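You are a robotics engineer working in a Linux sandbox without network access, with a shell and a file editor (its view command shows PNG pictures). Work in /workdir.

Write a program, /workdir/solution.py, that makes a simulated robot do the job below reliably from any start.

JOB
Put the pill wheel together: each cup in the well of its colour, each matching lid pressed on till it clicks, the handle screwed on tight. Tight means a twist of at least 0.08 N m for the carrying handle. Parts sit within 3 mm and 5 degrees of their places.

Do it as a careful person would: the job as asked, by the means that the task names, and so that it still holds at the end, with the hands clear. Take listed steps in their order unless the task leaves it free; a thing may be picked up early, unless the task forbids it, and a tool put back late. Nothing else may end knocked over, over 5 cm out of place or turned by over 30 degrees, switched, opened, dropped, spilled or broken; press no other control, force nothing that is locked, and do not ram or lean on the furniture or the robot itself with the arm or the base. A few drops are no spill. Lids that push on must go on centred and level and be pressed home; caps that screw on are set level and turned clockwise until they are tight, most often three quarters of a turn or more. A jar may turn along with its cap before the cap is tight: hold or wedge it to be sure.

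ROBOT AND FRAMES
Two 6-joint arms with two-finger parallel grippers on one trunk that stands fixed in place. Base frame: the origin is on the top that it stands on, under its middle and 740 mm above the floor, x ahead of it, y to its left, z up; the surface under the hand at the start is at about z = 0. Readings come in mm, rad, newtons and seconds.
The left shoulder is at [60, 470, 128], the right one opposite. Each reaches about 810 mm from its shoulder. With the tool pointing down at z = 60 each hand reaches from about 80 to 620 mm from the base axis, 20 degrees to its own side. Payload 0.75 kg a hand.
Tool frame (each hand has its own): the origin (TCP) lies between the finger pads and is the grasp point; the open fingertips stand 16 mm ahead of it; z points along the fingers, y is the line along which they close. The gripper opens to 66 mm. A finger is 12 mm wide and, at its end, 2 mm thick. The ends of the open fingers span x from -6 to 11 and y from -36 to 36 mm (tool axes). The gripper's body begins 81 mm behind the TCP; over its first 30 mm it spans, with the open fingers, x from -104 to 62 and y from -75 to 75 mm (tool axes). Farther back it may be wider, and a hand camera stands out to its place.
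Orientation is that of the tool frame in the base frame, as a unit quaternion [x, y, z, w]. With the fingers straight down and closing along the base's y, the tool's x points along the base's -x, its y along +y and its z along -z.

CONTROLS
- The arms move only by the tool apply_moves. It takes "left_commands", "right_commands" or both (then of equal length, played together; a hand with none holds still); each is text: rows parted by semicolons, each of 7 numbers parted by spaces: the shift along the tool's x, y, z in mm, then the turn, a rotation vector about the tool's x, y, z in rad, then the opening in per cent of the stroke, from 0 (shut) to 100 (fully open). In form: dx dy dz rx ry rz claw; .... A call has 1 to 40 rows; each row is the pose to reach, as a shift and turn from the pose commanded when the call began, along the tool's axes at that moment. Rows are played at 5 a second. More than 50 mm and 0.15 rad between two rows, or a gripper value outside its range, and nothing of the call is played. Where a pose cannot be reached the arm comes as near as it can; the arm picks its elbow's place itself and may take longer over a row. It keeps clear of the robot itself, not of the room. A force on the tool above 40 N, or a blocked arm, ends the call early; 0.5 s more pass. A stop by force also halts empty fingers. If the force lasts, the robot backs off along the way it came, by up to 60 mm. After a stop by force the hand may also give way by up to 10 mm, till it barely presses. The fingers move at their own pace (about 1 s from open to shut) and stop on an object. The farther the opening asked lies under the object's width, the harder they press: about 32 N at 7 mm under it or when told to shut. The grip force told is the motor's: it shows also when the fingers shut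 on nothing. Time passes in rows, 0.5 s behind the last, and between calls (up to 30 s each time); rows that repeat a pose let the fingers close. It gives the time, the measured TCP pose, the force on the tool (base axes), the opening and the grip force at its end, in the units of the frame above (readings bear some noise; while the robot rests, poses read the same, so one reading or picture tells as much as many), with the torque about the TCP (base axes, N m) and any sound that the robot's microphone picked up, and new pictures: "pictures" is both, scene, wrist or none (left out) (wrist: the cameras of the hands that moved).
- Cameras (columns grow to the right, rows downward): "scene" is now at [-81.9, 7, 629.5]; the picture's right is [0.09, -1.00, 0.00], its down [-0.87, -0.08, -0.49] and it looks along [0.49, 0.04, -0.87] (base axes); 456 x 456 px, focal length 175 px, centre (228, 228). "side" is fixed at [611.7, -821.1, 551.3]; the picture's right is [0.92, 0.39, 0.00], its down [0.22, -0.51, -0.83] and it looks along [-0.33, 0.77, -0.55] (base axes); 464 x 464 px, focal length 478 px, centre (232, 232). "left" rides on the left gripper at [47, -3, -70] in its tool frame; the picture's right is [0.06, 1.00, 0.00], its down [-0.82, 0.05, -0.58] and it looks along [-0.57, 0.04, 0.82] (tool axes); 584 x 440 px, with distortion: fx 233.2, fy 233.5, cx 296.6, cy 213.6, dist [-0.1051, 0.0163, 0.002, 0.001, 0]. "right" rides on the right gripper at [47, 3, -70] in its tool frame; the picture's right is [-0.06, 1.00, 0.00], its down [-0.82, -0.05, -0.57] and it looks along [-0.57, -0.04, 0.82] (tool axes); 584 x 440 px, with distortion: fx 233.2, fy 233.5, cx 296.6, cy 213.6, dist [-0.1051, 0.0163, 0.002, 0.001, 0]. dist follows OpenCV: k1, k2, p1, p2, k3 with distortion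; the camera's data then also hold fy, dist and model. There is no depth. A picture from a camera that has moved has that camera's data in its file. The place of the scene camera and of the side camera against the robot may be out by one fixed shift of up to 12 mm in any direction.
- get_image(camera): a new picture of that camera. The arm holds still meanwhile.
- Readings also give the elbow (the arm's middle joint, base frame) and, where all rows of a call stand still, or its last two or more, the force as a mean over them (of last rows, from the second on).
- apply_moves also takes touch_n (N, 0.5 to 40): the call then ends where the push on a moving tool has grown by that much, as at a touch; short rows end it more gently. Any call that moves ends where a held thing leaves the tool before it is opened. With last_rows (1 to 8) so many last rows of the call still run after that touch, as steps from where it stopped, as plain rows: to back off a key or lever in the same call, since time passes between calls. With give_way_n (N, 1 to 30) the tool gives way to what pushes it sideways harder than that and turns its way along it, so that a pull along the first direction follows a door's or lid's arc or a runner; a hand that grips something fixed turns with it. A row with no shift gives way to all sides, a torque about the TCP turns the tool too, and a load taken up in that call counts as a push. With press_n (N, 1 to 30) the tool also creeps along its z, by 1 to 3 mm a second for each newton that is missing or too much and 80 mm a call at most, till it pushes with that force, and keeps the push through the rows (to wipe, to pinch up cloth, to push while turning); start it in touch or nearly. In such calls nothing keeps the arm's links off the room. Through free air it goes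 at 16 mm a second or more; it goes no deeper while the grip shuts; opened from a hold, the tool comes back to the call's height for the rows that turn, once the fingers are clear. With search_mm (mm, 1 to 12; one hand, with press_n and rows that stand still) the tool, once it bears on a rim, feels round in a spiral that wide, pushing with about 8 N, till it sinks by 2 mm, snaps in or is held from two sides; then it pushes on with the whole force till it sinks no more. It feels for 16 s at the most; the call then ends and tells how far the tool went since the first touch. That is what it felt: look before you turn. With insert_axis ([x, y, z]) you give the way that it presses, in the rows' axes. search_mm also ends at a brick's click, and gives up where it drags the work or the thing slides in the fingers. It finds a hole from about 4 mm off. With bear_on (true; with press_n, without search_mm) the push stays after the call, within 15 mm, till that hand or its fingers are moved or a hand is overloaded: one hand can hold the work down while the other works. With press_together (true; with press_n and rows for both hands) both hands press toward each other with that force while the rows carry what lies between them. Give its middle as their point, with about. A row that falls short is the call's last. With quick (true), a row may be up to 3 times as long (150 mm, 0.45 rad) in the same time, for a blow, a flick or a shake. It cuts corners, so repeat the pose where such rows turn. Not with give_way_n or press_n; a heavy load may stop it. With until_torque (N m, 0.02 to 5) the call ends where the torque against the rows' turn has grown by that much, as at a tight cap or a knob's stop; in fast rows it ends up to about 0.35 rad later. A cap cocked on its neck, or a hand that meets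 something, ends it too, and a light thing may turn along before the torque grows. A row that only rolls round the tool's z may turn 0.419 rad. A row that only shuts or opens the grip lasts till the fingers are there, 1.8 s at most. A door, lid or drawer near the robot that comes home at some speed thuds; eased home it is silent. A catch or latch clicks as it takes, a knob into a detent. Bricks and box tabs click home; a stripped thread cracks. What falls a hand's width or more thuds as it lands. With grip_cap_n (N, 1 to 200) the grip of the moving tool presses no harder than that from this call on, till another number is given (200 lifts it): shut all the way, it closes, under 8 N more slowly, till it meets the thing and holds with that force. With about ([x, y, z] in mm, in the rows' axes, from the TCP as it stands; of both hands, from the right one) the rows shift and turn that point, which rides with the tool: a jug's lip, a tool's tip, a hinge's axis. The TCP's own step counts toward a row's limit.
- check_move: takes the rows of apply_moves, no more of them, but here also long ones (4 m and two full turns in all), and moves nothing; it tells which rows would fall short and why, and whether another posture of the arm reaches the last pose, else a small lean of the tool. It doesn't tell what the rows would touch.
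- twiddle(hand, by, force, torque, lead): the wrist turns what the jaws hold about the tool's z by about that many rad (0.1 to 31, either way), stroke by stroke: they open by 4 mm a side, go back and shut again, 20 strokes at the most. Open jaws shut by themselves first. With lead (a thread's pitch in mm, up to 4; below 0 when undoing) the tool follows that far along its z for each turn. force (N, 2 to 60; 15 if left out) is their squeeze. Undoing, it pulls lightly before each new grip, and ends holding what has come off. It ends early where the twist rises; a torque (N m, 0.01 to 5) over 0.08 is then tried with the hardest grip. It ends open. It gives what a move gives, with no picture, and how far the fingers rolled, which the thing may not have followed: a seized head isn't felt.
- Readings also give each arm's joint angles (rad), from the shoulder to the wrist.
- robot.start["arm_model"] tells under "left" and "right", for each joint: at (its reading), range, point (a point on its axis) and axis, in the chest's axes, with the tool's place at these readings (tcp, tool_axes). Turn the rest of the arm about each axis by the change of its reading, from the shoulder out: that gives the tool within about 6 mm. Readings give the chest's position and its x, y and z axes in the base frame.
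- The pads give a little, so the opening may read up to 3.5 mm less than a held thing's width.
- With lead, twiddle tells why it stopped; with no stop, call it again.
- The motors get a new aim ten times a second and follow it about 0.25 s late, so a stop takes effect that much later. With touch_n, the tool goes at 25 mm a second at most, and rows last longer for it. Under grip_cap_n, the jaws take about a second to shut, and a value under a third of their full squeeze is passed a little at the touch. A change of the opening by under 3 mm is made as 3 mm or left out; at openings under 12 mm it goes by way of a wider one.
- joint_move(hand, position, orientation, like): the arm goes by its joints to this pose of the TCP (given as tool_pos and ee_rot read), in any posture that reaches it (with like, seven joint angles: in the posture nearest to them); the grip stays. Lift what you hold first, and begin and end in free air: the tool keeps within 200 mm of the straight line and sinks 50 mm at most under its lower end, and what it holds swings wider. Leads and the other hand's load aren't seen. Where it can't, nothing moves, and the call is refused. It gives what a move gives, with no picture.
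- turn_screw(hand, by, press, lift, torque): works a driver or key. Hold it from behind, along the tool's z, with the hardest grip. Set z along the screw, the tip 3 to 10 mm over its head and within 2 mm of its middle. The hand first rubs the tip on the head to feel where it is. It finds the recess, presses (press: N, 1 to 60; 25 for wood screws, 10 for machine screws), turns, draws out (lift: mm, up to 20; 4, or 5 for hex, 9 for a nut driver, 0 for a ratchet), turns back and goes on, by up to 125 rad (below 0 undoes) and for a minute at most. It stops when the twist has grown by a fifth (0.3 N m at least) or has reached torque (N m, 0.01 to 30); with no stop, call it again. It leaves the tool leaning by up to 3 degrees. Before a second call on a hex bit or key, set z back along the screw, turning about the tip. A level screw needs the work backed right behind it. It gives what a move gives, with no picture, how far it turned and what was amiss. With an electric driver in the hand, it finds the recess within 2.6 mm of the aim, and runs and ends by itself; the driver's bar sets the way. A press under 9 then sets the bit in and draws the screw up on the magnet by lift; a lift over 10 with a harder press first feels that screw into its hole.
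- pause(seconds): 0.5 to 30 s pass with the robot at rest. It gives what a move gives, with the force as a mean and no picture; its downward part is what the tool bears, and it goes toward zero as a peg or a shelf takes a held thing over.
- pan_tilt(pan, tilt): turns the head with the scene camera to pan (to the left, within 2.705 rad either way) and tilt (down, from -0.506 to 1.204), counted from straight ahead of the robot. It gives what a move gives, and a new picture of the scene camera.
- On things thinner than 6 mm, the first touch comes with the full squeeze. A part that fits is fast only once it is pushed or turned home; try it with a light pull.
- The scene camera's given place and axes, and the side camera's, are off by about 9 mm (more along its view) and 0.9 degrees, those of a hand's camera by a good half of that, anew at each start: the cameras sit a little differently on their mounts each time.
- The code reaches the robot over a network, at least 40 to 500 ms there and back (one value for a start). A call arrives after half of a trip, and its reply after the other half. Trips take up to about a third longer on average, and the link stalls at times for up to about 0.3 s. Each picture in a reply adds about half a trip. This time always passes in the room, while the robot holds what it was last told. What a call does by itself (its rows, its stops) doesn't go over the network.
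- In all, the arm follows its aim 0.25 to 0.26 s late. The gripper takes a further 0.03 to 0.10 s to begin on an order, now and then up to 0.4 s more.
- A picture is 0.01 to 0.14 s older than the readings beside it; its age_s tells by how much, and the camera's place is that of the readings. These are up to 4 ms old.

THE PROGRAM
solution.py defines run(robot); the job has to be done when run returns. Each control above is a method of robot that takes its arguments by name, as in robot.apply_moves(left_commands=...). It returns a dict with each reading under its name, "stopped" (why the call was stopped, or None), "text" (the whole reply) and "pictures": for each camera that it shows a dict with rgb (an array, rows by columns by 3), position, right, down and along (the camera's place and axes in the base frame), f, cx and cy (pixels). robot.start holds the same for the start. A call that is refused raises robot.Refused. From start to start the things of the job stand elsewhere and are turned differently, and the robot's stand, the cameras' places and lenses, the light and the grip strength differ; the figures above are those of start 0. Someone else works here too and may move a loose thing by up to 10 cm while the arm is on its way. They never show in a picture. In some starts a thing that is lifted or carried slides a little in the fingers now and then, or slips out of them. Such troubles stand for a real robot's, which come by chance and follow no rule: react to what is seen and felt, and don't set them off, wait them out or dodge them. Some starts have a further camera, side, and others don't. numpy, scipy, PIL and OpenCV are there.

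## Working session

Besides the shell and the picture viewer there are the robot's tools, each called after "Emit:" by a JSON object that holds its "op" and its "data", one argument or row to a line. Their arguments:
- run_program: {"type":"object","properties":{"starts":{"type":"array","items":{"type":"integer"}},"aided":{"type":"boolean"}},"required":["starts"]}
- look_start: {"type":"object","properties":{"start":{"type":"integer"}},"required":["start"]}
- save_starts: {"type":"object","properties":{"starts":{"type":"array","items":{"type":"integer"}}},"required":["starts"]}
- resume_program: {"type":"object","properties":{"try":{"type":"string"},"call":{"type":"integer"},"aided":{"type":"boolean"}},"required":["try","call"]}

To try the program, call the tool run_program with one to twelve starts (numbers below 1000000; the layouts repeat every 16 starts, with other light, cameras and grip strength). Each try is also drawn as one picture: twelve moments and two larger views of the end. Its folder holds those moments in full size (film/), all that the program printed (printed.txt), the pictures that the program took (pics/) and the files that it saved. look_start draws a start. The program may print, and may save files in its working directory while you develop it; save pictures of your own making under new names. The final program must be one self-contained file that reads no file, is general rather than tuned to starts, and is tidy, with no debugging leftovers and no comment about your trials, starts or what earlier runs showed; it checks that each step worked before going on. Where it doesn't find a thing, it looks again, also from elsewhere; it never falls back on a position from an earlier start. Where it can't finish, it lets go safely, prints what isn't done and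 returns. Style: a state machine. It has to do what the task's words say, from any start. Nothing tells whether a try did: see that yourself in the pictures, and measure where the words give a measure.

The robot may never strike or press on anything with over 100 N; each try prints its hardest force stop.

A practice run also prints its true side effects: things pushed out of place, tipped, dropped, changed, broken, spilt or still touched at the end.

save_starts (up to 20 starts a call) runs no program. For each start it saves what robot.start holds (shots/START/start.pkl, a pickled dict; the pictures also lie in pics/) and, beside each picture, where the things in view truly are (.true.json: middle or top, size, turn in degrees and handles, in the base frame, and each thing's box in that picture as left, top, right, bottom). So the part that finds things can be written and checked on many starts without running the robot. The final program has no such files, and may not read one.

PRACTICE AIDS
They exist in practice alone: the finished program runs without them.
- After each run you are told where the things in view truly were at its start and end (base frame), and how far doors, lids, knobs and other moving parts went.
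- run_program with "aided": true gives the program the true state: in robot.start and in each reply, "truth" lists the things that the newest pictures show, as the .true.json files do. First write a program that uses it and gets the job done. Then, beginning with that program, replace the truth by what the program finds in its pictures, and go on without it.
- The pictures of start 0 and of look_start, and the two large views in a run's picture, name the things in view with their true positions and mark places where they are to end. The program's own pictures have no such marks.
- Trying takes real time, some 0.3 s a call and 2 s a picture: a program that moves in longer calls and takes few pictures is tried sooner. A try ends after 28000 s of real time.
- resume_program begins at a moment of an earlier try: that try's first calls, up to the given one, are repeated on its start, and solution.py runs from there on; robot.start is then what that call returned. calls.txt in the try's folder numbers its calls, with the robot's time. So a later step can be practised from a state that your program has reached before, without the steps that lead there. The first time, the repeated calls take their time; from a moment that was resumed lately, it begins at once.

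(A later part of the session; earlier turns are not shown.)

```bash
cd /workdir && ls && wc -l src/*.py && cat src/a_head.py
```

```text
__pycache__
dev
pics
runs
shots
solution.py
src
src_v1
src_v2
src_v3
start0
  148 src/a_head.py
  476 src/b_vision.py
  266 src/c_arm.py
  151 src/d_table.py
  253 src/e_plan.py
  671 src/f_job.py
 1965 total
"""Puts the weekly pill wheel together: cups, then lids, then the carrying handle.

The head camera maps the table and the hand cameras measure each part by fitting its outline.
Every sight of the wheel also refines a model of each arm's joint and camera errors.
Lengths are in mm, angles in rad, poses are 4 x 4 matrices in the base frame unless noted.
"""
from collections import Counter, namedtuple
from itertools import product

import cv2
import numpy as np
from scipy.optimize import minimize
from scipy.spatial.transform import Rotation

COLOURS = ("red", "orange", "yellow", "green", "teal", "blue", "purple")
HUES = np.array([2.0, 21.0, 44.0, 110.0, 185.0, 227.0, 273.0])
HUE_SPREAD = np.array([12.0, 13.0, 24.0, 28.0, 20.0, 20.0, 22.0])
WHITE, IVORY, BLACK = -1, -2, -3  # the plate, the handle, the fingers
VIVID, FAINT = 0.27, 0.13  # least saturations; glare leaves only a faint colour

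# The wheel; its frame has x toward the red well, and the colours follow clockwise.
PLATE_RADIUS, PLATE_TOP = 104.3, 9.0
RING_OUTER, RING_INNER, RING_TOP = 21.8, 18.75, 21.0
STUD_TOP = 21.0
LID_SEAT = 31.0
WELLS = np.array([[66.0 * np.cos(a), 66.0 * np.sin(a), PLATE_TOP]
                  for a in -2 * np.pi / 7 * np.arange(7)])

# Loose parts as (radius, height) profiles, each with its origin in the middle of its foot.
PROFILES = {
    "cup": ((17.4, 0.0), (18.0, 0.7), (18.0, 39.4), (17.5, 40.0)),
    "lid": ((21.0, 0.0), (21.0, 12.4), (20.4, 13.0)),
    "handle": ((15.0, 0.0), (15.0, 4.0), (8.5, 14.0), (8.5, 54.0), (16.2, 60.0), (16.2, 76.0), (12.2, 80.0)),
}
HEIGHT = {kind: profile[-1][1] for kind, profile in PROFILES.items()}
RADIUS = {kind: max(r for r, _ in profile) for kind, profile in PROFILES.items()}

Part = namedtuple("Part", "kind colour")
HANDLE = Part("handle", IVORY)
PARTS = [Part(kind, colour) for kind in ("cup", "lid") for colour in range(7)] + [HANDLE]

# The gripper, in the tool frame. Finger points give y from the finger's inner face.
STROKE = 66.0
FINGERTIP = np.array([3.4, 0.0, 16.0])
PAD = np.array([3.4, 0.0, 12.0])
GRIPPER_MIDDLE = np.array([-20.0, 0.0, -70.0])
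FINGER_OUTLINE = np.array([[-16.7, 6.3, -66.0], [-26.0, 6.8, -51.0], [-1.5, 0.0, 16.0],
                           [8.4, 0.0, 16.0], [8.4, 1.7, 16.0], [15.65, 19.3, -22.0],
                           [29.0, 22.0, -46.0], [29.0, 70.0, -46.0], [-16.7, 70.0, -66.0]])

# The arms: waist, shoulder, elbow, forearm twist, wrist pitch, wrist roll.
UPPER_ARM, FOREARM, HAND, ELBOW_CRANK = 305.88, 300.03, 199.7, 0.196
REAL_JOINTS = [0, 1, 3, 4, 5, 6]
STIFFNESS = np.array([43.0, 265.0, 227.0, 10.0, 37.0, 10.0])  # N m per rad
SLIGHT_TURN = np.array([2.0, 5.0, 4.0, 5.0, 4.0, 5.0]) / 1000  # too little to reverse a joint for
PARKED = np.array([0.0, -0.3, 1.8, 0.0, 1.5, 0.0])
ROBOT_BODY = ((0, 0, 55, 80), (-12, 0, 30, 200), (-35, 0, 32, 700),  # x, y, radius, height
              (60, 470, 105, 40), (60, 470, 72, 330), (60, -470, 105, 40), (60, -470, 72, 330))
UP = np.array([0.0, 0.0, 1.0])
FULL_TURN = np.linspace(0, 2 * np.pi, 24, endpoint=False)


# ---------------------------------------------------------------- geometry

def rotation(vector):
    return cv2.Rodrigues(np.asarray(vector, float))[0]


def turn_of(matrix):
    return Rotation.from_matrix(matrix[:3, :3]).as_rotvec()


def pose(position=(0, 0, 0), matrix=np.eye(3)):
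    result = np.eye(4)
    result[:3, :3], result[:3, 3] = matrix, position
    return result


def about_y(angle):
    return pose(matrix=rotation([0, angle, 0]))


def about_z(angle):
    return pose(matrix=rotation([0, 0, angle]))


def nudge(step):
    """The pose for a shift and a rotation vector."""
    return pose(step[:3], rotation(step[3:]))


def step_of(frame):
    return np.r_[frame[:3, 3], turn_of(frame)]


def inverse(frame):
    return pose(-frame[:3, :3].T @ frame[:3, 3], frame[:3, :3].T)


def carry(frame, points):
    return np.asarray(points, float) @ frame[:3, :3].T + frame[:3, 3]


def raised(frame, height):
    return pose(UP * height) @ frame


def norm(vectors):
    return np.linalg.norm(vectors, axis=-1)


def wrap(angle):
    return (angle + np.pi) % (2 * np.pi) - np.pi


def bearing(vector):
    return np.arctan2(vector[1], vector[0])


def circle(radius, height, at=(0, 0), count=48):
    angles = np.linspace(0, 2 * np.pi, count, endpoint=False)
    return np.c_[at[0] + radius * np.cos(angles), at[1] + radius * np.sin(angles),
                 np.full(count, height)]


def lathe(profile, at=(0, 0, 0)):
    return np.vstack([circle(r, z + at[2], at) for r, z in profile])


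def padded(kind, margin):
    """Points on a part's surface, a little out from it."""
    return lathe([(r + margin, z + margin * np.sign(z)) for r, z in PROFILES[kind]])


def alike(first, second, shift, turn):
    return norm(step_of(inverse(first) @ second) / ([shift] * 3 + [turn] * 3)) < 1


def derivative(function, size, delta=1e-4):
    """The Jacobian at zero of a function of a vector."""
    base = function(np.zeros(size))
    return np.stack([(function(d) - base) / delta for d in np.eye(size) * delta], axis=-1)


def spread(shift, height, tilt, spin):
    """A covariance for the pose of a round thing, in its own frame."""
    return np.diag(np.square([shift, shift, height, tilt, tilt, spin]))
```

```bash
cd /workdir && cat src/f_job.py
```

```text
# ---------------------------------------------------------------- the job

SQUEEZE = {"cup": 20, "lid": 200, "handle": 200}
ENTRY = {"cup": RING_TOP - PLATE_TOP, "lid": HEIGHT["cup"] - LID_SEAT, "handle": STUD_TOP - PLATE_TOP}
SEATED = {"cup": 5.0, "lid": 4.5, "handle": 7.5}  # how far above home a part may rest once it is in
BEARING = 5.0  # N as read, which is more than the joints' friction shows in free air
SNUG, TIGHT = 0.085, 0.25  # N m as read; the second leaves the needed 0.08 beyond the joints' friction
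VIEW_HEIGHT = 63.0
MOST_TRIES = 16


def name_of(part):
    return "handle" if part == HANDLE else f"{COLOURS[part.colour]} {part.kind}"


def resting_prior(frame):
    """How uncertain the pose of a part is that rests on something level."""
    turn = np.kron(np.eye(2), frame[:3, :3])
    prior = turn.T @ spread(5, 2.5, 0.01, 0.15) @ turn
    prior[5], prior[:, 5], prior[5, 5] = 0, 0, 1e-8
    return prior


def held_prior(grip, slide, swing):
    """How a held part may move: it can slide between the fingers and swing about them."""
    lever = np.eye(6)
    lever[0, 4], lever[1, 3] = -gripped_at(grip), gripped_at(grip)
    sizes = [slide, slide / 5, slide, swing / 8, swing, swing / 8]
    motion = lever @ np.kron(np.eye(2), grip[:3, :3].T) * sizes
    return motion @ motion.T


def squared(grip):
    """A grip after the pads have centred the part and squared it up."""
    point, axis = carry(grip, UP * gripped_at(grip)), grip[:3, 2]
    square = axis * ([0, 1, 0] if by_ends(grip) else [1, 0, 1])
    return pose(point * [1, 0, 1], rotation(np.cross(axis, square))) @ pose(-point) @ grip


class Job:
    """The state machine. Each state does one step, checks it and returns the next state."""

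    def __init__(self, robot):
        self.robot = robot
        self.arms = [Arm(robot, name) for name in ("left", "right")]
        self.tracker = Tracker(self.arms)
        self.table = Table(self.tracker)
        self.head_shift = None
        self.tries, self.setbacks, self.presses = Counter(), Counter(), Counter()
        self.failures, self.troubles = [], 0
        self.part = self.move = self.arm = self.grip = self.goal = self.taken_at = None
        self.held, self.ends_checked, self.stage = False, False, "cup"
        self.threaded, self.strokes, self.turned = False, 0, 0.0

    # -- helpers

    def planner(self):
        return Planner(self.arms, self.table, self.part, self.failures)

    def travel(self, arm, joints, look=False):
        """Takes an arm, with what it holds, through free air."""
        if not arm.aim_known:
            arm.jump(arm.joints)
        points = hand_points(max(arm.opening, arm.wanted_opening))
        if self.held and arm is self.arm:
            points = np.vstack([points, carry(self.grip, lathe(PROFILES[self.part.kind])[::6])])
        arm.go(*route(arm, joints, self.table.obstacles(), points), look=look)

    def park(self, but=None):
        for arm in self.arms:
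            if arm is not but and norm(arm.joints - PARKED) > 0.15:
                self.travel(arm, PARKED)

    def take_arm(self, arm):
        self.park(but=arm)
        self.arm = arm

    def head_picture(self, pan=0.0, tilt=1.05):
        picture = Picture(self.robot.pan_tilt(pan=pan, tilt=tilt)["pictures"]["scene"])
        if self.head_shift is not None:
            picture.frame = pose(self.head_shift) @ picture.frame
        return picture

    def spot_wheel(self):
        """Finds the wheel with the head camera. Returns the picture and the wheel's pose."""
        self.park()
        for pan, tilt in ((0.0, 1.05), (0.3, 0.9), (-0.3, 0.9)):
            picture = self.head_picture(pan, tilt)
            wheel, scores = find_wheel(picture, (300, 0), 300, self.table.fitted)
            if np.median(scores) > 0.15:
                return picture, wheel
        raise Interrupted("the wheel is not in sight")

    def sight_wheel(self, picture):
        """The wheel's pose as the hand camera sees it, or None."""
        arm, fitted = self.arm, self.table.fitted
        if self.threaded:
            picture.cover(carry(self.table.seat(HANDLE), padded("handle", 3)))
        fit = self.tracker.see_wheel(arm, picture, wheel_bodies(fitted))
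        for afresh in (False, True):
            if fit is None:
                wheel, scores = find_wheel(picture, self.tracker.wheel()[:2, 3], 120, fitted)
                if np.sum(scores > 0.3) < 3:
                    break
                self.tracker.recentre(arm, wheel, afresh)
                fit = self.tracker.see_wheel(arm, picture, wheel_bodies(fitted), (20, 12, 6, 3, 2))
        return fit and fit.frame

    def view(self, spot, height, roll):
        """Takes the hand camera to where it looks down on a spot. Returns the picture, or None."""
        arm = self.arm
        way = spot - arm.shoulder[:3, 3]
        views = [pose(spot + UP * height) @ about_z(bearing(way)) @ pose([-back, 0, 0]) @ about_y(-0.25)
                 @ about_z(roll + turn) @ hand_attitude(0, 0) @ pose([-25, 0, 0])
                 for back in max(0.0, norm(way[:2]) - 560) + np.array([0, 25, 50]) for turn in (0, 0.4, -0.4)]
        obstacles, hand = self.table.obstacles(), hand_points(STROKE)
        for view in views:
            if strain(arm, view, 0.47) < np.inf and clearance(carry(view, hand), obstacles) > 25:
                arm.wanted_opening = STROKE
                self.travel(arm, arm.solve(view), look=True)
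                return arm.picture()
        return None

    def view_wheel(self, height, roll):
        """Looks at the whole wheel. Returns the picture and the wheel's pose in it, or None."""
        picture = self.view(self.tracker.wheel()[:3, 3], height, roll)
        return picture, picture and self.sight_wheel(picture)

    def nearest_arm(self, spot):
        return min(self.arms, key=lambda arm: norm(arm.shoulder[:3, 3] - spot))

    def measure_loose(self, *guesses):
        """Refines the pose of the part under the hand. Returns whether it is there."""
        part, picture = self.part, self.arm.picture()
        if part in self.table.strays:
            wheel = self.sight_wheel(picture)
            self.table.loose[part] = (self.tracker.wheel() if wheel is None else wheel) @ self.table.strays[part]
            return True
        self.table.hide_wells(picture)
        fits = [fit_outline(picture, guess, resting_prior(guess), [body_of(part)], (14, 8, 4, 2, 2))
                for guess in (self.table.loose[part], *guesses)]
        fit = max(fits, key=lambda fit: fit.support * (fit.count >= 20))
        if fit.support < 0.55 or fit.count < 20:
            return False
        self.table.loose[part] = fit.frame
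        return True

    def holds_part(self):
        expected = widths(self.part.kind, self.grip)
        return expected.min() - 5.5 < self.arm.opening < expected.max() + 2.5

    def measure_held(self, wheel=None):
        """Checks how the part sits in the fingers; the less it is taken to have moved, the better."""
        arm, part, picture = self.arm, self.part, self.arm.picture()
        if not self.holds_part():
            raise Interrupted("the fingers have lost the part")
        self.table.hide_wells(picture, wheel)
        frame, best = arm.tool() @ self.grip, 0.0
        for slide, swing, reaches, doubt in ((0.02, 0.001, (2,), 0.0), (2.5, 0.004, (6, 3, 2), 0.12),
                                             (5.0, 0.16, (6, 3, 2), 0.24), (5.0, 0.16, (24, 14, 8, 4, 2, 2), 0.28)):
            if best < 1 - doubt:
                prior = held_prior(inverse(arm.tool()) @ frame, slide, swing)
                fit = fit_outline(picture, frame, prior, [body_of(part)], reaches)
                if not doubt or (fit.count >= 15 and fit.support - doubt > max(best, 0.45)):
                    best, self.grip = fit.support - doubt, inverse(arm.tool()) @ fit.frame

    def picture_past_part(self):
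        """The hand camera's picture with the held part hidden."""
        picture = self.arm.picture()
        if self.held:
            picture.cover(carry(self.arm.tool() @ self.grip, padded(self.part.kind, 1)))
        return picture

    def aim_at_seat(self):
        """Looks at the wheel and the held part, and sets the goal anew. Returns how far it shifted."""
        wheel = self.sight_wheel(self.picture_past_part())
        if self.held:
            self.measure_held(wheel)
        if wheel is None:
            return np.inf
        seat = self.table.seat(self.part, wheel)
        spin = bearing((inverse(seat) @ self.goal @ self.grip)[:, 0])
        before, self.goal = self.goal, seat @ about_z(spin) @ inverse(self.grip)
        return norm((self.goal - before)[:3, 3])

    def off_goal(self):
        """From where the held part's foot is to be, to where it is."""
        return ((self.arm.tool() - self.goal) @ self.grip)[:3, 3]

    def ease_down(self, entry=0.0, seated=0.0):
        """Lowers the part by feel, rocking it free where it catches on a rim. Returns whether it is in."""
        arm, rocks = self.arm, 0
        resting = np.clip(arm.force[2] + 2.5, BEARING, BEARING + 3)
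        for _ in range(24):
            off = self.off_goal()
            if arm.force[2] < resting and off[2] > -6:
                arm.creep(np.r_[-0.5 * off[:2] * (off[2] > entry + 1), -2.5])
            elif seated < off[2] < entry + 2 and rocks < 3:
                arm.rock()
                rocks += 1
            else:
                break
        return self.off_goal()[2] < seated

    def push_home(self):
        """Pushes down, harder and harder, until there is a click."""
        arm = self.arm
        rest, joints = arm.aim, arm.joints
        for newtons in np.arange(2.5, 45, 2.5):
            if arm.clicked or norm(arm.force) > 33 or arm.play([rest + arm.push(newtons, joints)] * 2):
                break
        arm.play(arm.rows(arm.aim, rest, 30))

    def raise_part(self):
        """Takes the held part straight up to where it is carried."""
        arm = self.arm
        lowest = carry(arm.tool() @ self.grip, lathe(PROFILES[self.part.kind]))[:, 2].min()
        arm.reach(raised(arm.tool(), max(CARRY_HEIGHT - lowest, 5)), pace=20, look=True, free=False)

    def let_go(self, rise, look=False):
        """Opens the fingers and takes the hand up and away."""
        arm = self.arm
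        arm.set_fingers(2 * RADIUS[self.part.kind] + 12)
        self.held, tool = False, arm.tool()
        arm.go(arm.solve(raised(tool, 30)), arm.solve(hover(tool, rise)), pace=20, look=look)

    def failed(self, state):
        """Remembers where the hand was when a step failed, so that the next try differs."""
        if self.goal is not None:
            self.failures.append((self.arm, self.goal))
        return state

    # -- getting to know the table

    def prepare(self):
        for arm in self.arms:
            seen = self.tracker.see_fingers(arm)
            arm.jump(PARKED)
            if not seen:
                self.tracker.see_fingers(arm)
        return self.calibrate

    def calibrate(self):
        picture, wheel = self.spot_wheel()
        self.tracker.place_wheel(wheel)
        self.table.sheets = find_sheets(picture, wheel)
        for arm in self.arms:
            self.take_arm(arm)
            views = ((130, 0.0), (90, 1.6), (100, -1.2))
            if sum(self.view_wheel(*view)[1] is not None for view in views) < 2:
                raise Interrupted("the hand cameras don't find the wheel")
        picture, wheel = self.spot_wheel()
        shift = (self.tracker.wheel() - wheel)[:3, 3]
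        if norm(shift) > 55:
            raise Interrupted("the wheel has been moved")
        self.head_shift = shift
        return self.survey

    def survey(self):
        picture, wheel = self.spot_wheel()
        moved = step_of(inverse(self.tracker.wheel()) @ wheel)
        if norm(moved[:2]) > 15 or abs(moved[5]) > 0.2:
            self.tracker.place_wheel(wheel)
        self.table.sheets = find_sheets(picture, wheel) or self.table.sheets
        self.table.note(picture)
        return self.choose

    def choose(self):
        """Picks the next part; the wheel is inspected whenever one kind of part is done with."""
        fitted = self.table.fitted
        due = (part for part in self.table.undone() if self.tries[part] < MOST_TRIES
               and (part.kind != "lid" or Part("cup", part.colour) in fitted)
               and (part != HANDLE or set(self.table.strays) <= {HANDLE}))
        self.part = part = min(due, key=lambda part: (list(PROFILES).index(part.kind), self.setbacks[part]), default=None)
        if self.stage != (part and part.kind):
            self.stage = part and part.kind
            return self.inspect
        if part is None:
            return self.finish
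        self.tries[part] += 1
        self.ends_checked = part == HANDLE
        if part in fitted:
            return self.press
        if part == HANDLE and self.threaded:
            return self.regrip
        return self.approach if part in self.table.loose else self.search_wheel

    def inspect(self):
        """Makes sure that each well still shows what was put there."""
        table = self.table
        self.take_arm(self.nearest_arm(self.tracker.wheel()[:3, 3]))
        unconfirmed = {part for part in table.fitted - {HANDLE}
                       if part.kind == "lid" or Part("lid", part.colour) not in table.fitted}
        missed = set()
        for view in ((140, 0.0), (150, 1.4), (150, -1.4)):
            picture, wheel = self.view_wheel(*view) if unconfirmed else (None, None)
            if wheel is not None:
                shares = {part: table.shows(picture, wheel, part) for part in unconfirmed}
                unconfirmed -= {part for part in shares if shares[part] > 0.6}
                missed |= {part for part in shares if shares[part] < 0.3}
        table.fitted -= missed & unconfirmed
        return self.survey if missed & unconfirmed else self.choose

    def search_wheel(self):
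        """Looks from several sides whether a missing part has fallen onto the wheel."""
        part, table, views = self.part, self.table, []
        for arm in self.arms:
            self.take_arm(arm)
            for roll in (1.3, -1.3):
                picture, wheel = self.view_wheel(130, roll)
                if wheel is not None:
                    views.append((picture, table.evidence(picture, wheel, part)))
                    picture.frame = inverse(wheel) @ picture.frame
        frame = find_stray(views, part) if len(views) > 1 else None
        if frame is None:
            return self.search_table
        table.strays[part], table.loose[part] = frame, self.tracker.wheel() @ frame
        return self.approach

    def search_table(self):
        """Looks for a missing part from elsewhere: with the head, then with the hands."""
        self.park()
        for pan, tilt in ((0.0, 1.2), (0.6, 0.95), (-0.6, 0.95)):
            if self.part in self.table.note(self.head_picture(pan, tilt)):
                return self.approach
        for spot in ([x, y, 0.0] for y in (400, 130, -130, -400) for x in (220, 460)):
            self.take_arm(self.nearest_arm(spot))
            picture = self.view(np.array(spot), 190, 0.0)
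            if picture and self.part in self.table.note(picture, spot):
                return self.approach
        self.table.mirages.clear()
        return self.postpone

    # -- taking a part

    def approach(self):
        """Takes a hand over the part and looks, until the part is where that hand expects it."""
        part, table, looker = self.part, self.table, None
        for _ in range(4):
            frame = table.loose[part]
            middle = middle_of(part, frame)
            self.move = move = self.planner().move(frame)
            if move:
                self.goal = frame @ about_z(move.spin) @ inverse(move.grip)
                if move.arm is looker and alike(hover(self.goal, VIEW_HEIGHT), looker.tool(), 40, 0.6):
                    return self.grasp if self.ends_checked else self.check_ends
                self.take_arm(move.arm)
                move.arm.wanted_opening = WIDE
                self.travel(move.arm, move.arm.solve(hover(self.goal, VIEW_HEIGHT)), look=True)
            elif looker:
                return self.postpone
            else:
                self.take_arm(self.nearest_arm(middle))
                if not self.view(middle, 100, 0.0):
                    return self.postpone
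            looker, noted = self.arm, part in table.note(self.arm.picture(), middle)
            guesses = [frame, end_over_end(part.kind, frame)] if part == HANDLE and frame[2, 2] < 0.7 else [frame]
            if not self.measure_loose(*guesses) and not noted:
                table.miss(part)
                return self.failed(self.survey)
        return self.choose

    def postpone(self):
        """Leaves a part that can't be found or taken now until the others of its kind are done."""
        self.setbacks[self.part] += 1
        self.tries[self.part] += 3
        return self.survey

    def check_ends(self):
        """Looks whether a cup or lid has its top where its pose has it, from the side if need be."""
        part, table, self.ends_checked = self.part, self.table, True
        for aside in (0, 90, -90):
            frame = table.loose[part]
            if aside and not (self.view(middle_of(part, frame) + aside * frame[:3, 2] * [1, 1, 0], 75, 0.0)
                              and self.measure_loose()):
                continue
            picture, frame = self.arm.picture(), table.loose[part]
            for end, is_top in ((frame, True), (end_over_end(part.kind, frame), False)):
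                shown = shows_top(picture, part.kind, end)
                if shown == is_top:
                    return self.grasp
                if shown is not None:
                    table.turn_over(part)
                    return self.approach
        return self.grasp

    def grasp(self):
        arm, part, move = self.arm, self.part, self.move
        top = carry(self.table.loose[part], lathe(PROFILES[part.kind]))[:, 2].max()
        above, arm.wanted_opening = top + 12 - carry(self.goal, FINGERTIP)[2], move.opening
        self.travel(arm, arm.solve(raised(self.goal, max(above, 45))))
        for height, pace in ((above, 15), (0, 8), (0, 4)):
            arm.reach(raised(self.goal, height), pace=pace, look=True, free=height > 0)
            if not self.measure_loose():
                self.table.miss(part)
                return self.failed(self.back_off)
            self.goal = self.table.loose[part] @ about_z(move.spin) @ inverse(move.grip)
            if height == 0 and (np.abs((inverse(self.goal) @ arm.tool())[:3, 3]) < [2, 3, 2]).all():
                break
        arm.set_fingers(0, SQUEEZE[part.kind], look=True)
        self.grip = squared(inverse(arm.tool()) @ self.table.loose[part] @ about_z(move.spin))
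        self.table.forget(part)
        if not self.holds_part():
            return self.failed(self.back_off)
        self.held, self.taken_at = True, arm.tool()
        self.measure_held()
        return self.lift

    def lift(self):
        self.raise_part()
        self.measure_held()
        return self.deliver if self.move.spot is None else self.carry_to_spot

    def back_off(self):
        """Opens the hand where it is and takes it up, clear of everything."""
        arm = self.arm
        if self.part:
            arm.set_fingers(max(arm.opening, 2 * RADIUS[self.part.kind] + 12))
        self.held, tool = False, arm.tool()
        if tool[2, 3] < 150:
            arm.reach(hover(tool, max(85 - tool[2, 3], 35)), pace=15, free=False)
        return self.survey

    # -- putting it on the table

    def carry_to_spot(self):
        """Carries the part over a free spot, where the other hand or a better grip can take it."""
        arm, part, spot = self.arm, self.part, self.move.spot
        cost, self.goal = self.planner().placing(arm, self.grip, spot, travel=1.0)
        if cost == np.inf:
            return self.put_aside
        frame = self.goal @ self.grip
        self.travel(arm, arm.solve(hover(self.goal, CARRY_HEIGHT)), look=True)
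        self.measure_held()
        self.table.note(self.picture_past_part(), spot[:3, 3])
        self.table.forget(part)
        if clearance(carry(frame, lathe(PROFILES[part.kind])), self.table.obstacles()) < 15:
            return self.put_aside
        self.goal = frame @ inverse(self.grip)
        return self.set_down

    def put_aside(self):
        """Finds a spot for a held part that can't go where it was meant to, or else takes it back."""
        arm, part = self.arm, self.part
        self.tries[part] += 1
        rests = UPRIGHT if (arm.tool() @ self.grip)[2, 2] > 0.7 else on_side(part.kind, self.grip)
        cost, spot = self.planner().best_spot(arm, self.grip, arm.tool()[:3, 3], rests)
        if cost < np.inf and self.tries[part] <= MOST_TRIES + 2:
            self.move = self.move._replace(spot=spot)
            return self.carry_to_spot
        self.goal = self.taken_at
        self.travel(arm, arm.solve(raised(self.goal, CARRY_HEIGHT)))
        return self.set_down

    def set_down(self):
        arm = self.arm
        arm.go(arm.solve(raised(self.goal, 45)), arm.solve(raised(self.goal, 8)), pace=12)
        self.ease_down()
        self.table.loose[self.part] = self.goal @ self.grip
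        self.table.laid_down.add(self.part)
        self.let_go(CARRY_HEIGHT)
        return self.choose

    # -- putting it into the wheel

    def deliver(self):
        """Carries the part over its place in the wheel."""
        arm, rise = self.arm, CARRY_HEIGHT - seat_of(self.part)[2]
        for _ in range(4):
            cost, self.goal = self.planner().placing(arm, self.grip, None, travel=1.0)
            if cost == np.inf:
                break
            self.travel(arm, arm.solve(hover(self.goal, rise)), look=True)
            shift = self.aim_at_seat()
            if shift < 15:
                return self.insert
            if shift == np.inf:
                self.tracker.place_wheel(self.spot_wheel()[1])
        return self.put_aside

    def insert(self):
        arm, kind = self.arm, self.part.kind
        entry, rise = ENTRY[kind], CARRY_HEIGHT - seat_of(self.part)[2]
        arm.clicked = False
        arm.reach(raised(self.goal, max(rise - 12, entry + 16)), pace=15)
        for _ in range(3):
            arm.reach(raised(self.goal, entry + 9), pace=10, look=True)
            if self.aim_at_seat() > 8:
                self.raise_part()
                self.tries[self.part] += 1
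                return self.deliver if self.tries[self.part] < MOST_TRIES else self.put_aside
            arm.reach(raised(self.goal, entry + 4), pace=4)
            if self.ease_down(entry, SEATED[kind]):
                return self.start_thread if self.part == HANDLE else self.release
            arm.reach(raised(self.goal, entry + 16), pace=10, free=False)
        self.raise_part()
        return self.failed(self.put_aside)

    def release(self):
        """Lets the part go, and looks whether it has stayed in its place."""
        arm, part, table = self.arm, self.part, self.table
        self.let_go(CARRY_HEIGHT, look=True)
        table.fitted.add(part)
        table.unpressed.discard(part)
        if part.kind == "lid" and not arm.clicked:
            table.unpressed.add(part)
        self.tracker.loosen_wheel(0.7, 0.007)
        picture = arm.picture()
        wheel = self.sight_wheel(picture)
        return self.inspect if wheel is None or table.shows(picture, wheel, part) < 0.3 else self.choose

    def press(self):
        """Presses a lid home with the shut fingertips, until it clicks."""
        cost, arm, self.grip, self.goal = self.planner().best_press()
        if cost == np.inf:
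            return self.survey
        self.take_arm(arm)
        arm.set_fingers(0)
        self.travel(arm, arm.solve(hover(self.goal, 30)), look=True)
        shift = self.aim_at_seat()
        if shift > 15:
            return self.survey if shift == np.inf else self.choose
        arm.clicked = False
        arm.go(arm.solve(raised(self.goal, 20)), arm.solve(raised(self.goal, 8)), pace=10)
        self.ease_down()
        self.push_home()
        self.presses[self.part] += 1
        if arm.clicked:
            self.table.unpressed.remove(self.part)
        elif self.presses[self.part] % 3 == 0:  # it sits askew, and has to be put on anew
            self.table.fitted.remove(self.part)
        arm.reach(hover(self.goal, 55), pace=15, free=False)
        return self.choose if arm.clicked else self.failed(self.inspect)

    # -- the handle

    def turned_by(self, angle):
        """The tool's pose after a further clockwise turn of the handle."""
        tool = self.arm.tool()
        if tool[2, 2] < -0.998:  # the wrist's roll alone does it, which keeps the push steady
            return tool @ about_z(angle)
        return turned_about(tool @ self.grip @ pose(UP * GRASP_HEIGHT["handle"]), -angle, tool)

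    def room_to_turn(self):
        arm, planner = self.arm, self.planner()
        angle, roll = 0.0, arm.joints[5]
        while angle < 5.6:
            ahead = self.turned_by(angle + 0.1)
            if planner.cost(arm, ahead, 35) > 25 or arm.solve(ahead)[5] < roll - 1:
                break
            angle, roll = angle + 0.1, arm.solve(ahead)[5]
        return angle

    def turn_handle(self, angle, **options):
        """Turns the handle clockwise, while pressing the wheel onto the table so that it stays put."""
        arm = self.arm
        angles = np.linspace(0, angle, 2 + int(abs(angle) / 0.08))
        path = [self.turned_by(share) for share in angles]
        stopped = arm.follow(path[1:], 8, **options)
        self.turned += angles[np.argmin([norm(arm.solve(tool) - arm.joints) for tool in path])]
        if stopped and "torque" not in stopped:
            raise Interrupted(stopped)

    def start_thread(self):
        self.threaded, self.strokes, self.turned = True, 0, 0.0
        return self.screw

    def screw(self):
        """One stroke. Wherever the twist seems to rise, a small turn feels whether it truly does."""
        for _ in range(12):
            room = self.room_to_turn()
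            if room < 0.15:
                break
            self.turn_handle(0.07)
            if self.arm.torque[2] > SNUG:
                return self.tighten
            self.turn_handle(room - 0.07, until_torque=0.07)
        return self.next_stroke

    def tighten(self):
        """Turns on in small steps until the twist is well over what is needed."""
        arm, slack = self.arm, 0
        start, joints = arm.aim + arm.push(3, arm.joints), arm.joints
        path = [self.turned_by(angle) for angle in np.arange(0, self.room_to_turn() + 0.1, 0.012)]
        for tool in path[:60]:
            arm.drive([start + arm.solve(tool) - joints] * 2)
            slack = slack + 1 if arm.torque[2] < SNUG else 0
            if slack == 4:
                break
            if arm.torque[2] > TIGHT:
                return self.back_out if self.strokes == 0 and self.turned < 3 else self.leave_handle
        return self.screw

    def leave_handle(self):
        self.arm.creep(4 * UP)
        self.let_go(45)
        self.tracker.loosen_wheel(5, 0.15)
        self.table.fitted.add(HANDLE)
        return self.choose

    def back_out(self):
        """The handle has jammed at the start of its thread: it is turned back and set on anew."""
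        self.turn_handle(-self.turned - 0.15)
        self.threaded = False
        self.raise_part()
        return self.failed(self.put_aside)

    def next_stroke(self):
        self.arm.go(self.arm.joints, free=False)
        self.let_go(35)
        self.tracker.loosen_wheel(5, 0.15)
        self.strokes += 1
        if self.turned > 45 or self.strokes > 40:
            self.tries[HANDLE] = MOST_TRIES
            return self.choose
        return self.regrip

    def regrip(self):
        """Takes hold of the handle on the wheel for the next stroke."""
        for _ in range(4):
            stroke = self.planner().best_stroke()
            if stroke.cost == np.inf:
                break
            arm = stroke.arm
            self.take_arm(arm)
            arm.wanted_opening = 2 * RADIUS["handle"] + 16
            self.goal, self.grip = stroke.tool, inverse(stroke.tool) @ self.table.seat(HANDLE)
            self.travel(arm, arm.solve(hover(self.goal, 35)), look=True)
            shift = self.aim_at_seat()
            if shift == np.inf:
                break
            if shift < 15:
                arm.go(arm.solve(raised(self.goal, 24)), arm.solve(raised(self.goal, 2)), pace=8)
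                arm.set_fingers(0, SQUEEZE["handle"])
                self.held = self.threaded = self.holds_part()
                return self.screw if self.held else self.back_off
        return self.survey

    # -- trouble and the end

    def recover(self):
        """After a move that ended early."""
        self.troubles += 1
        if self.troubles > 40:
            return None
        if self.troubles > 30:
            self.tries.update(dict.fromkeys(PARTS, MOST_TRIES))
        if self.head_shift is None:
            return self.calibrate
        if self.held and not self.threaded and self.holds_part():
            self.raise_part()
            return self.failed(self.put_aside)
        return self.failed(self.back_off)

    def finish(self):
        self.park()
        return None


def run(robot):
    job = Job(robot)
    state = job.prepare
    while state:
        try:
            state = state()
        except (Interrupted, robot.Refused) as trouble:
            print(f"Interrupted in {state.__name__}: {trouble}")
            state = job.recover
    missing = [name_of(part) for part in job.table.undone()]
    print("Not done: " + ", ".join(missing) if missing else "The pill wheel is put together.")
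```

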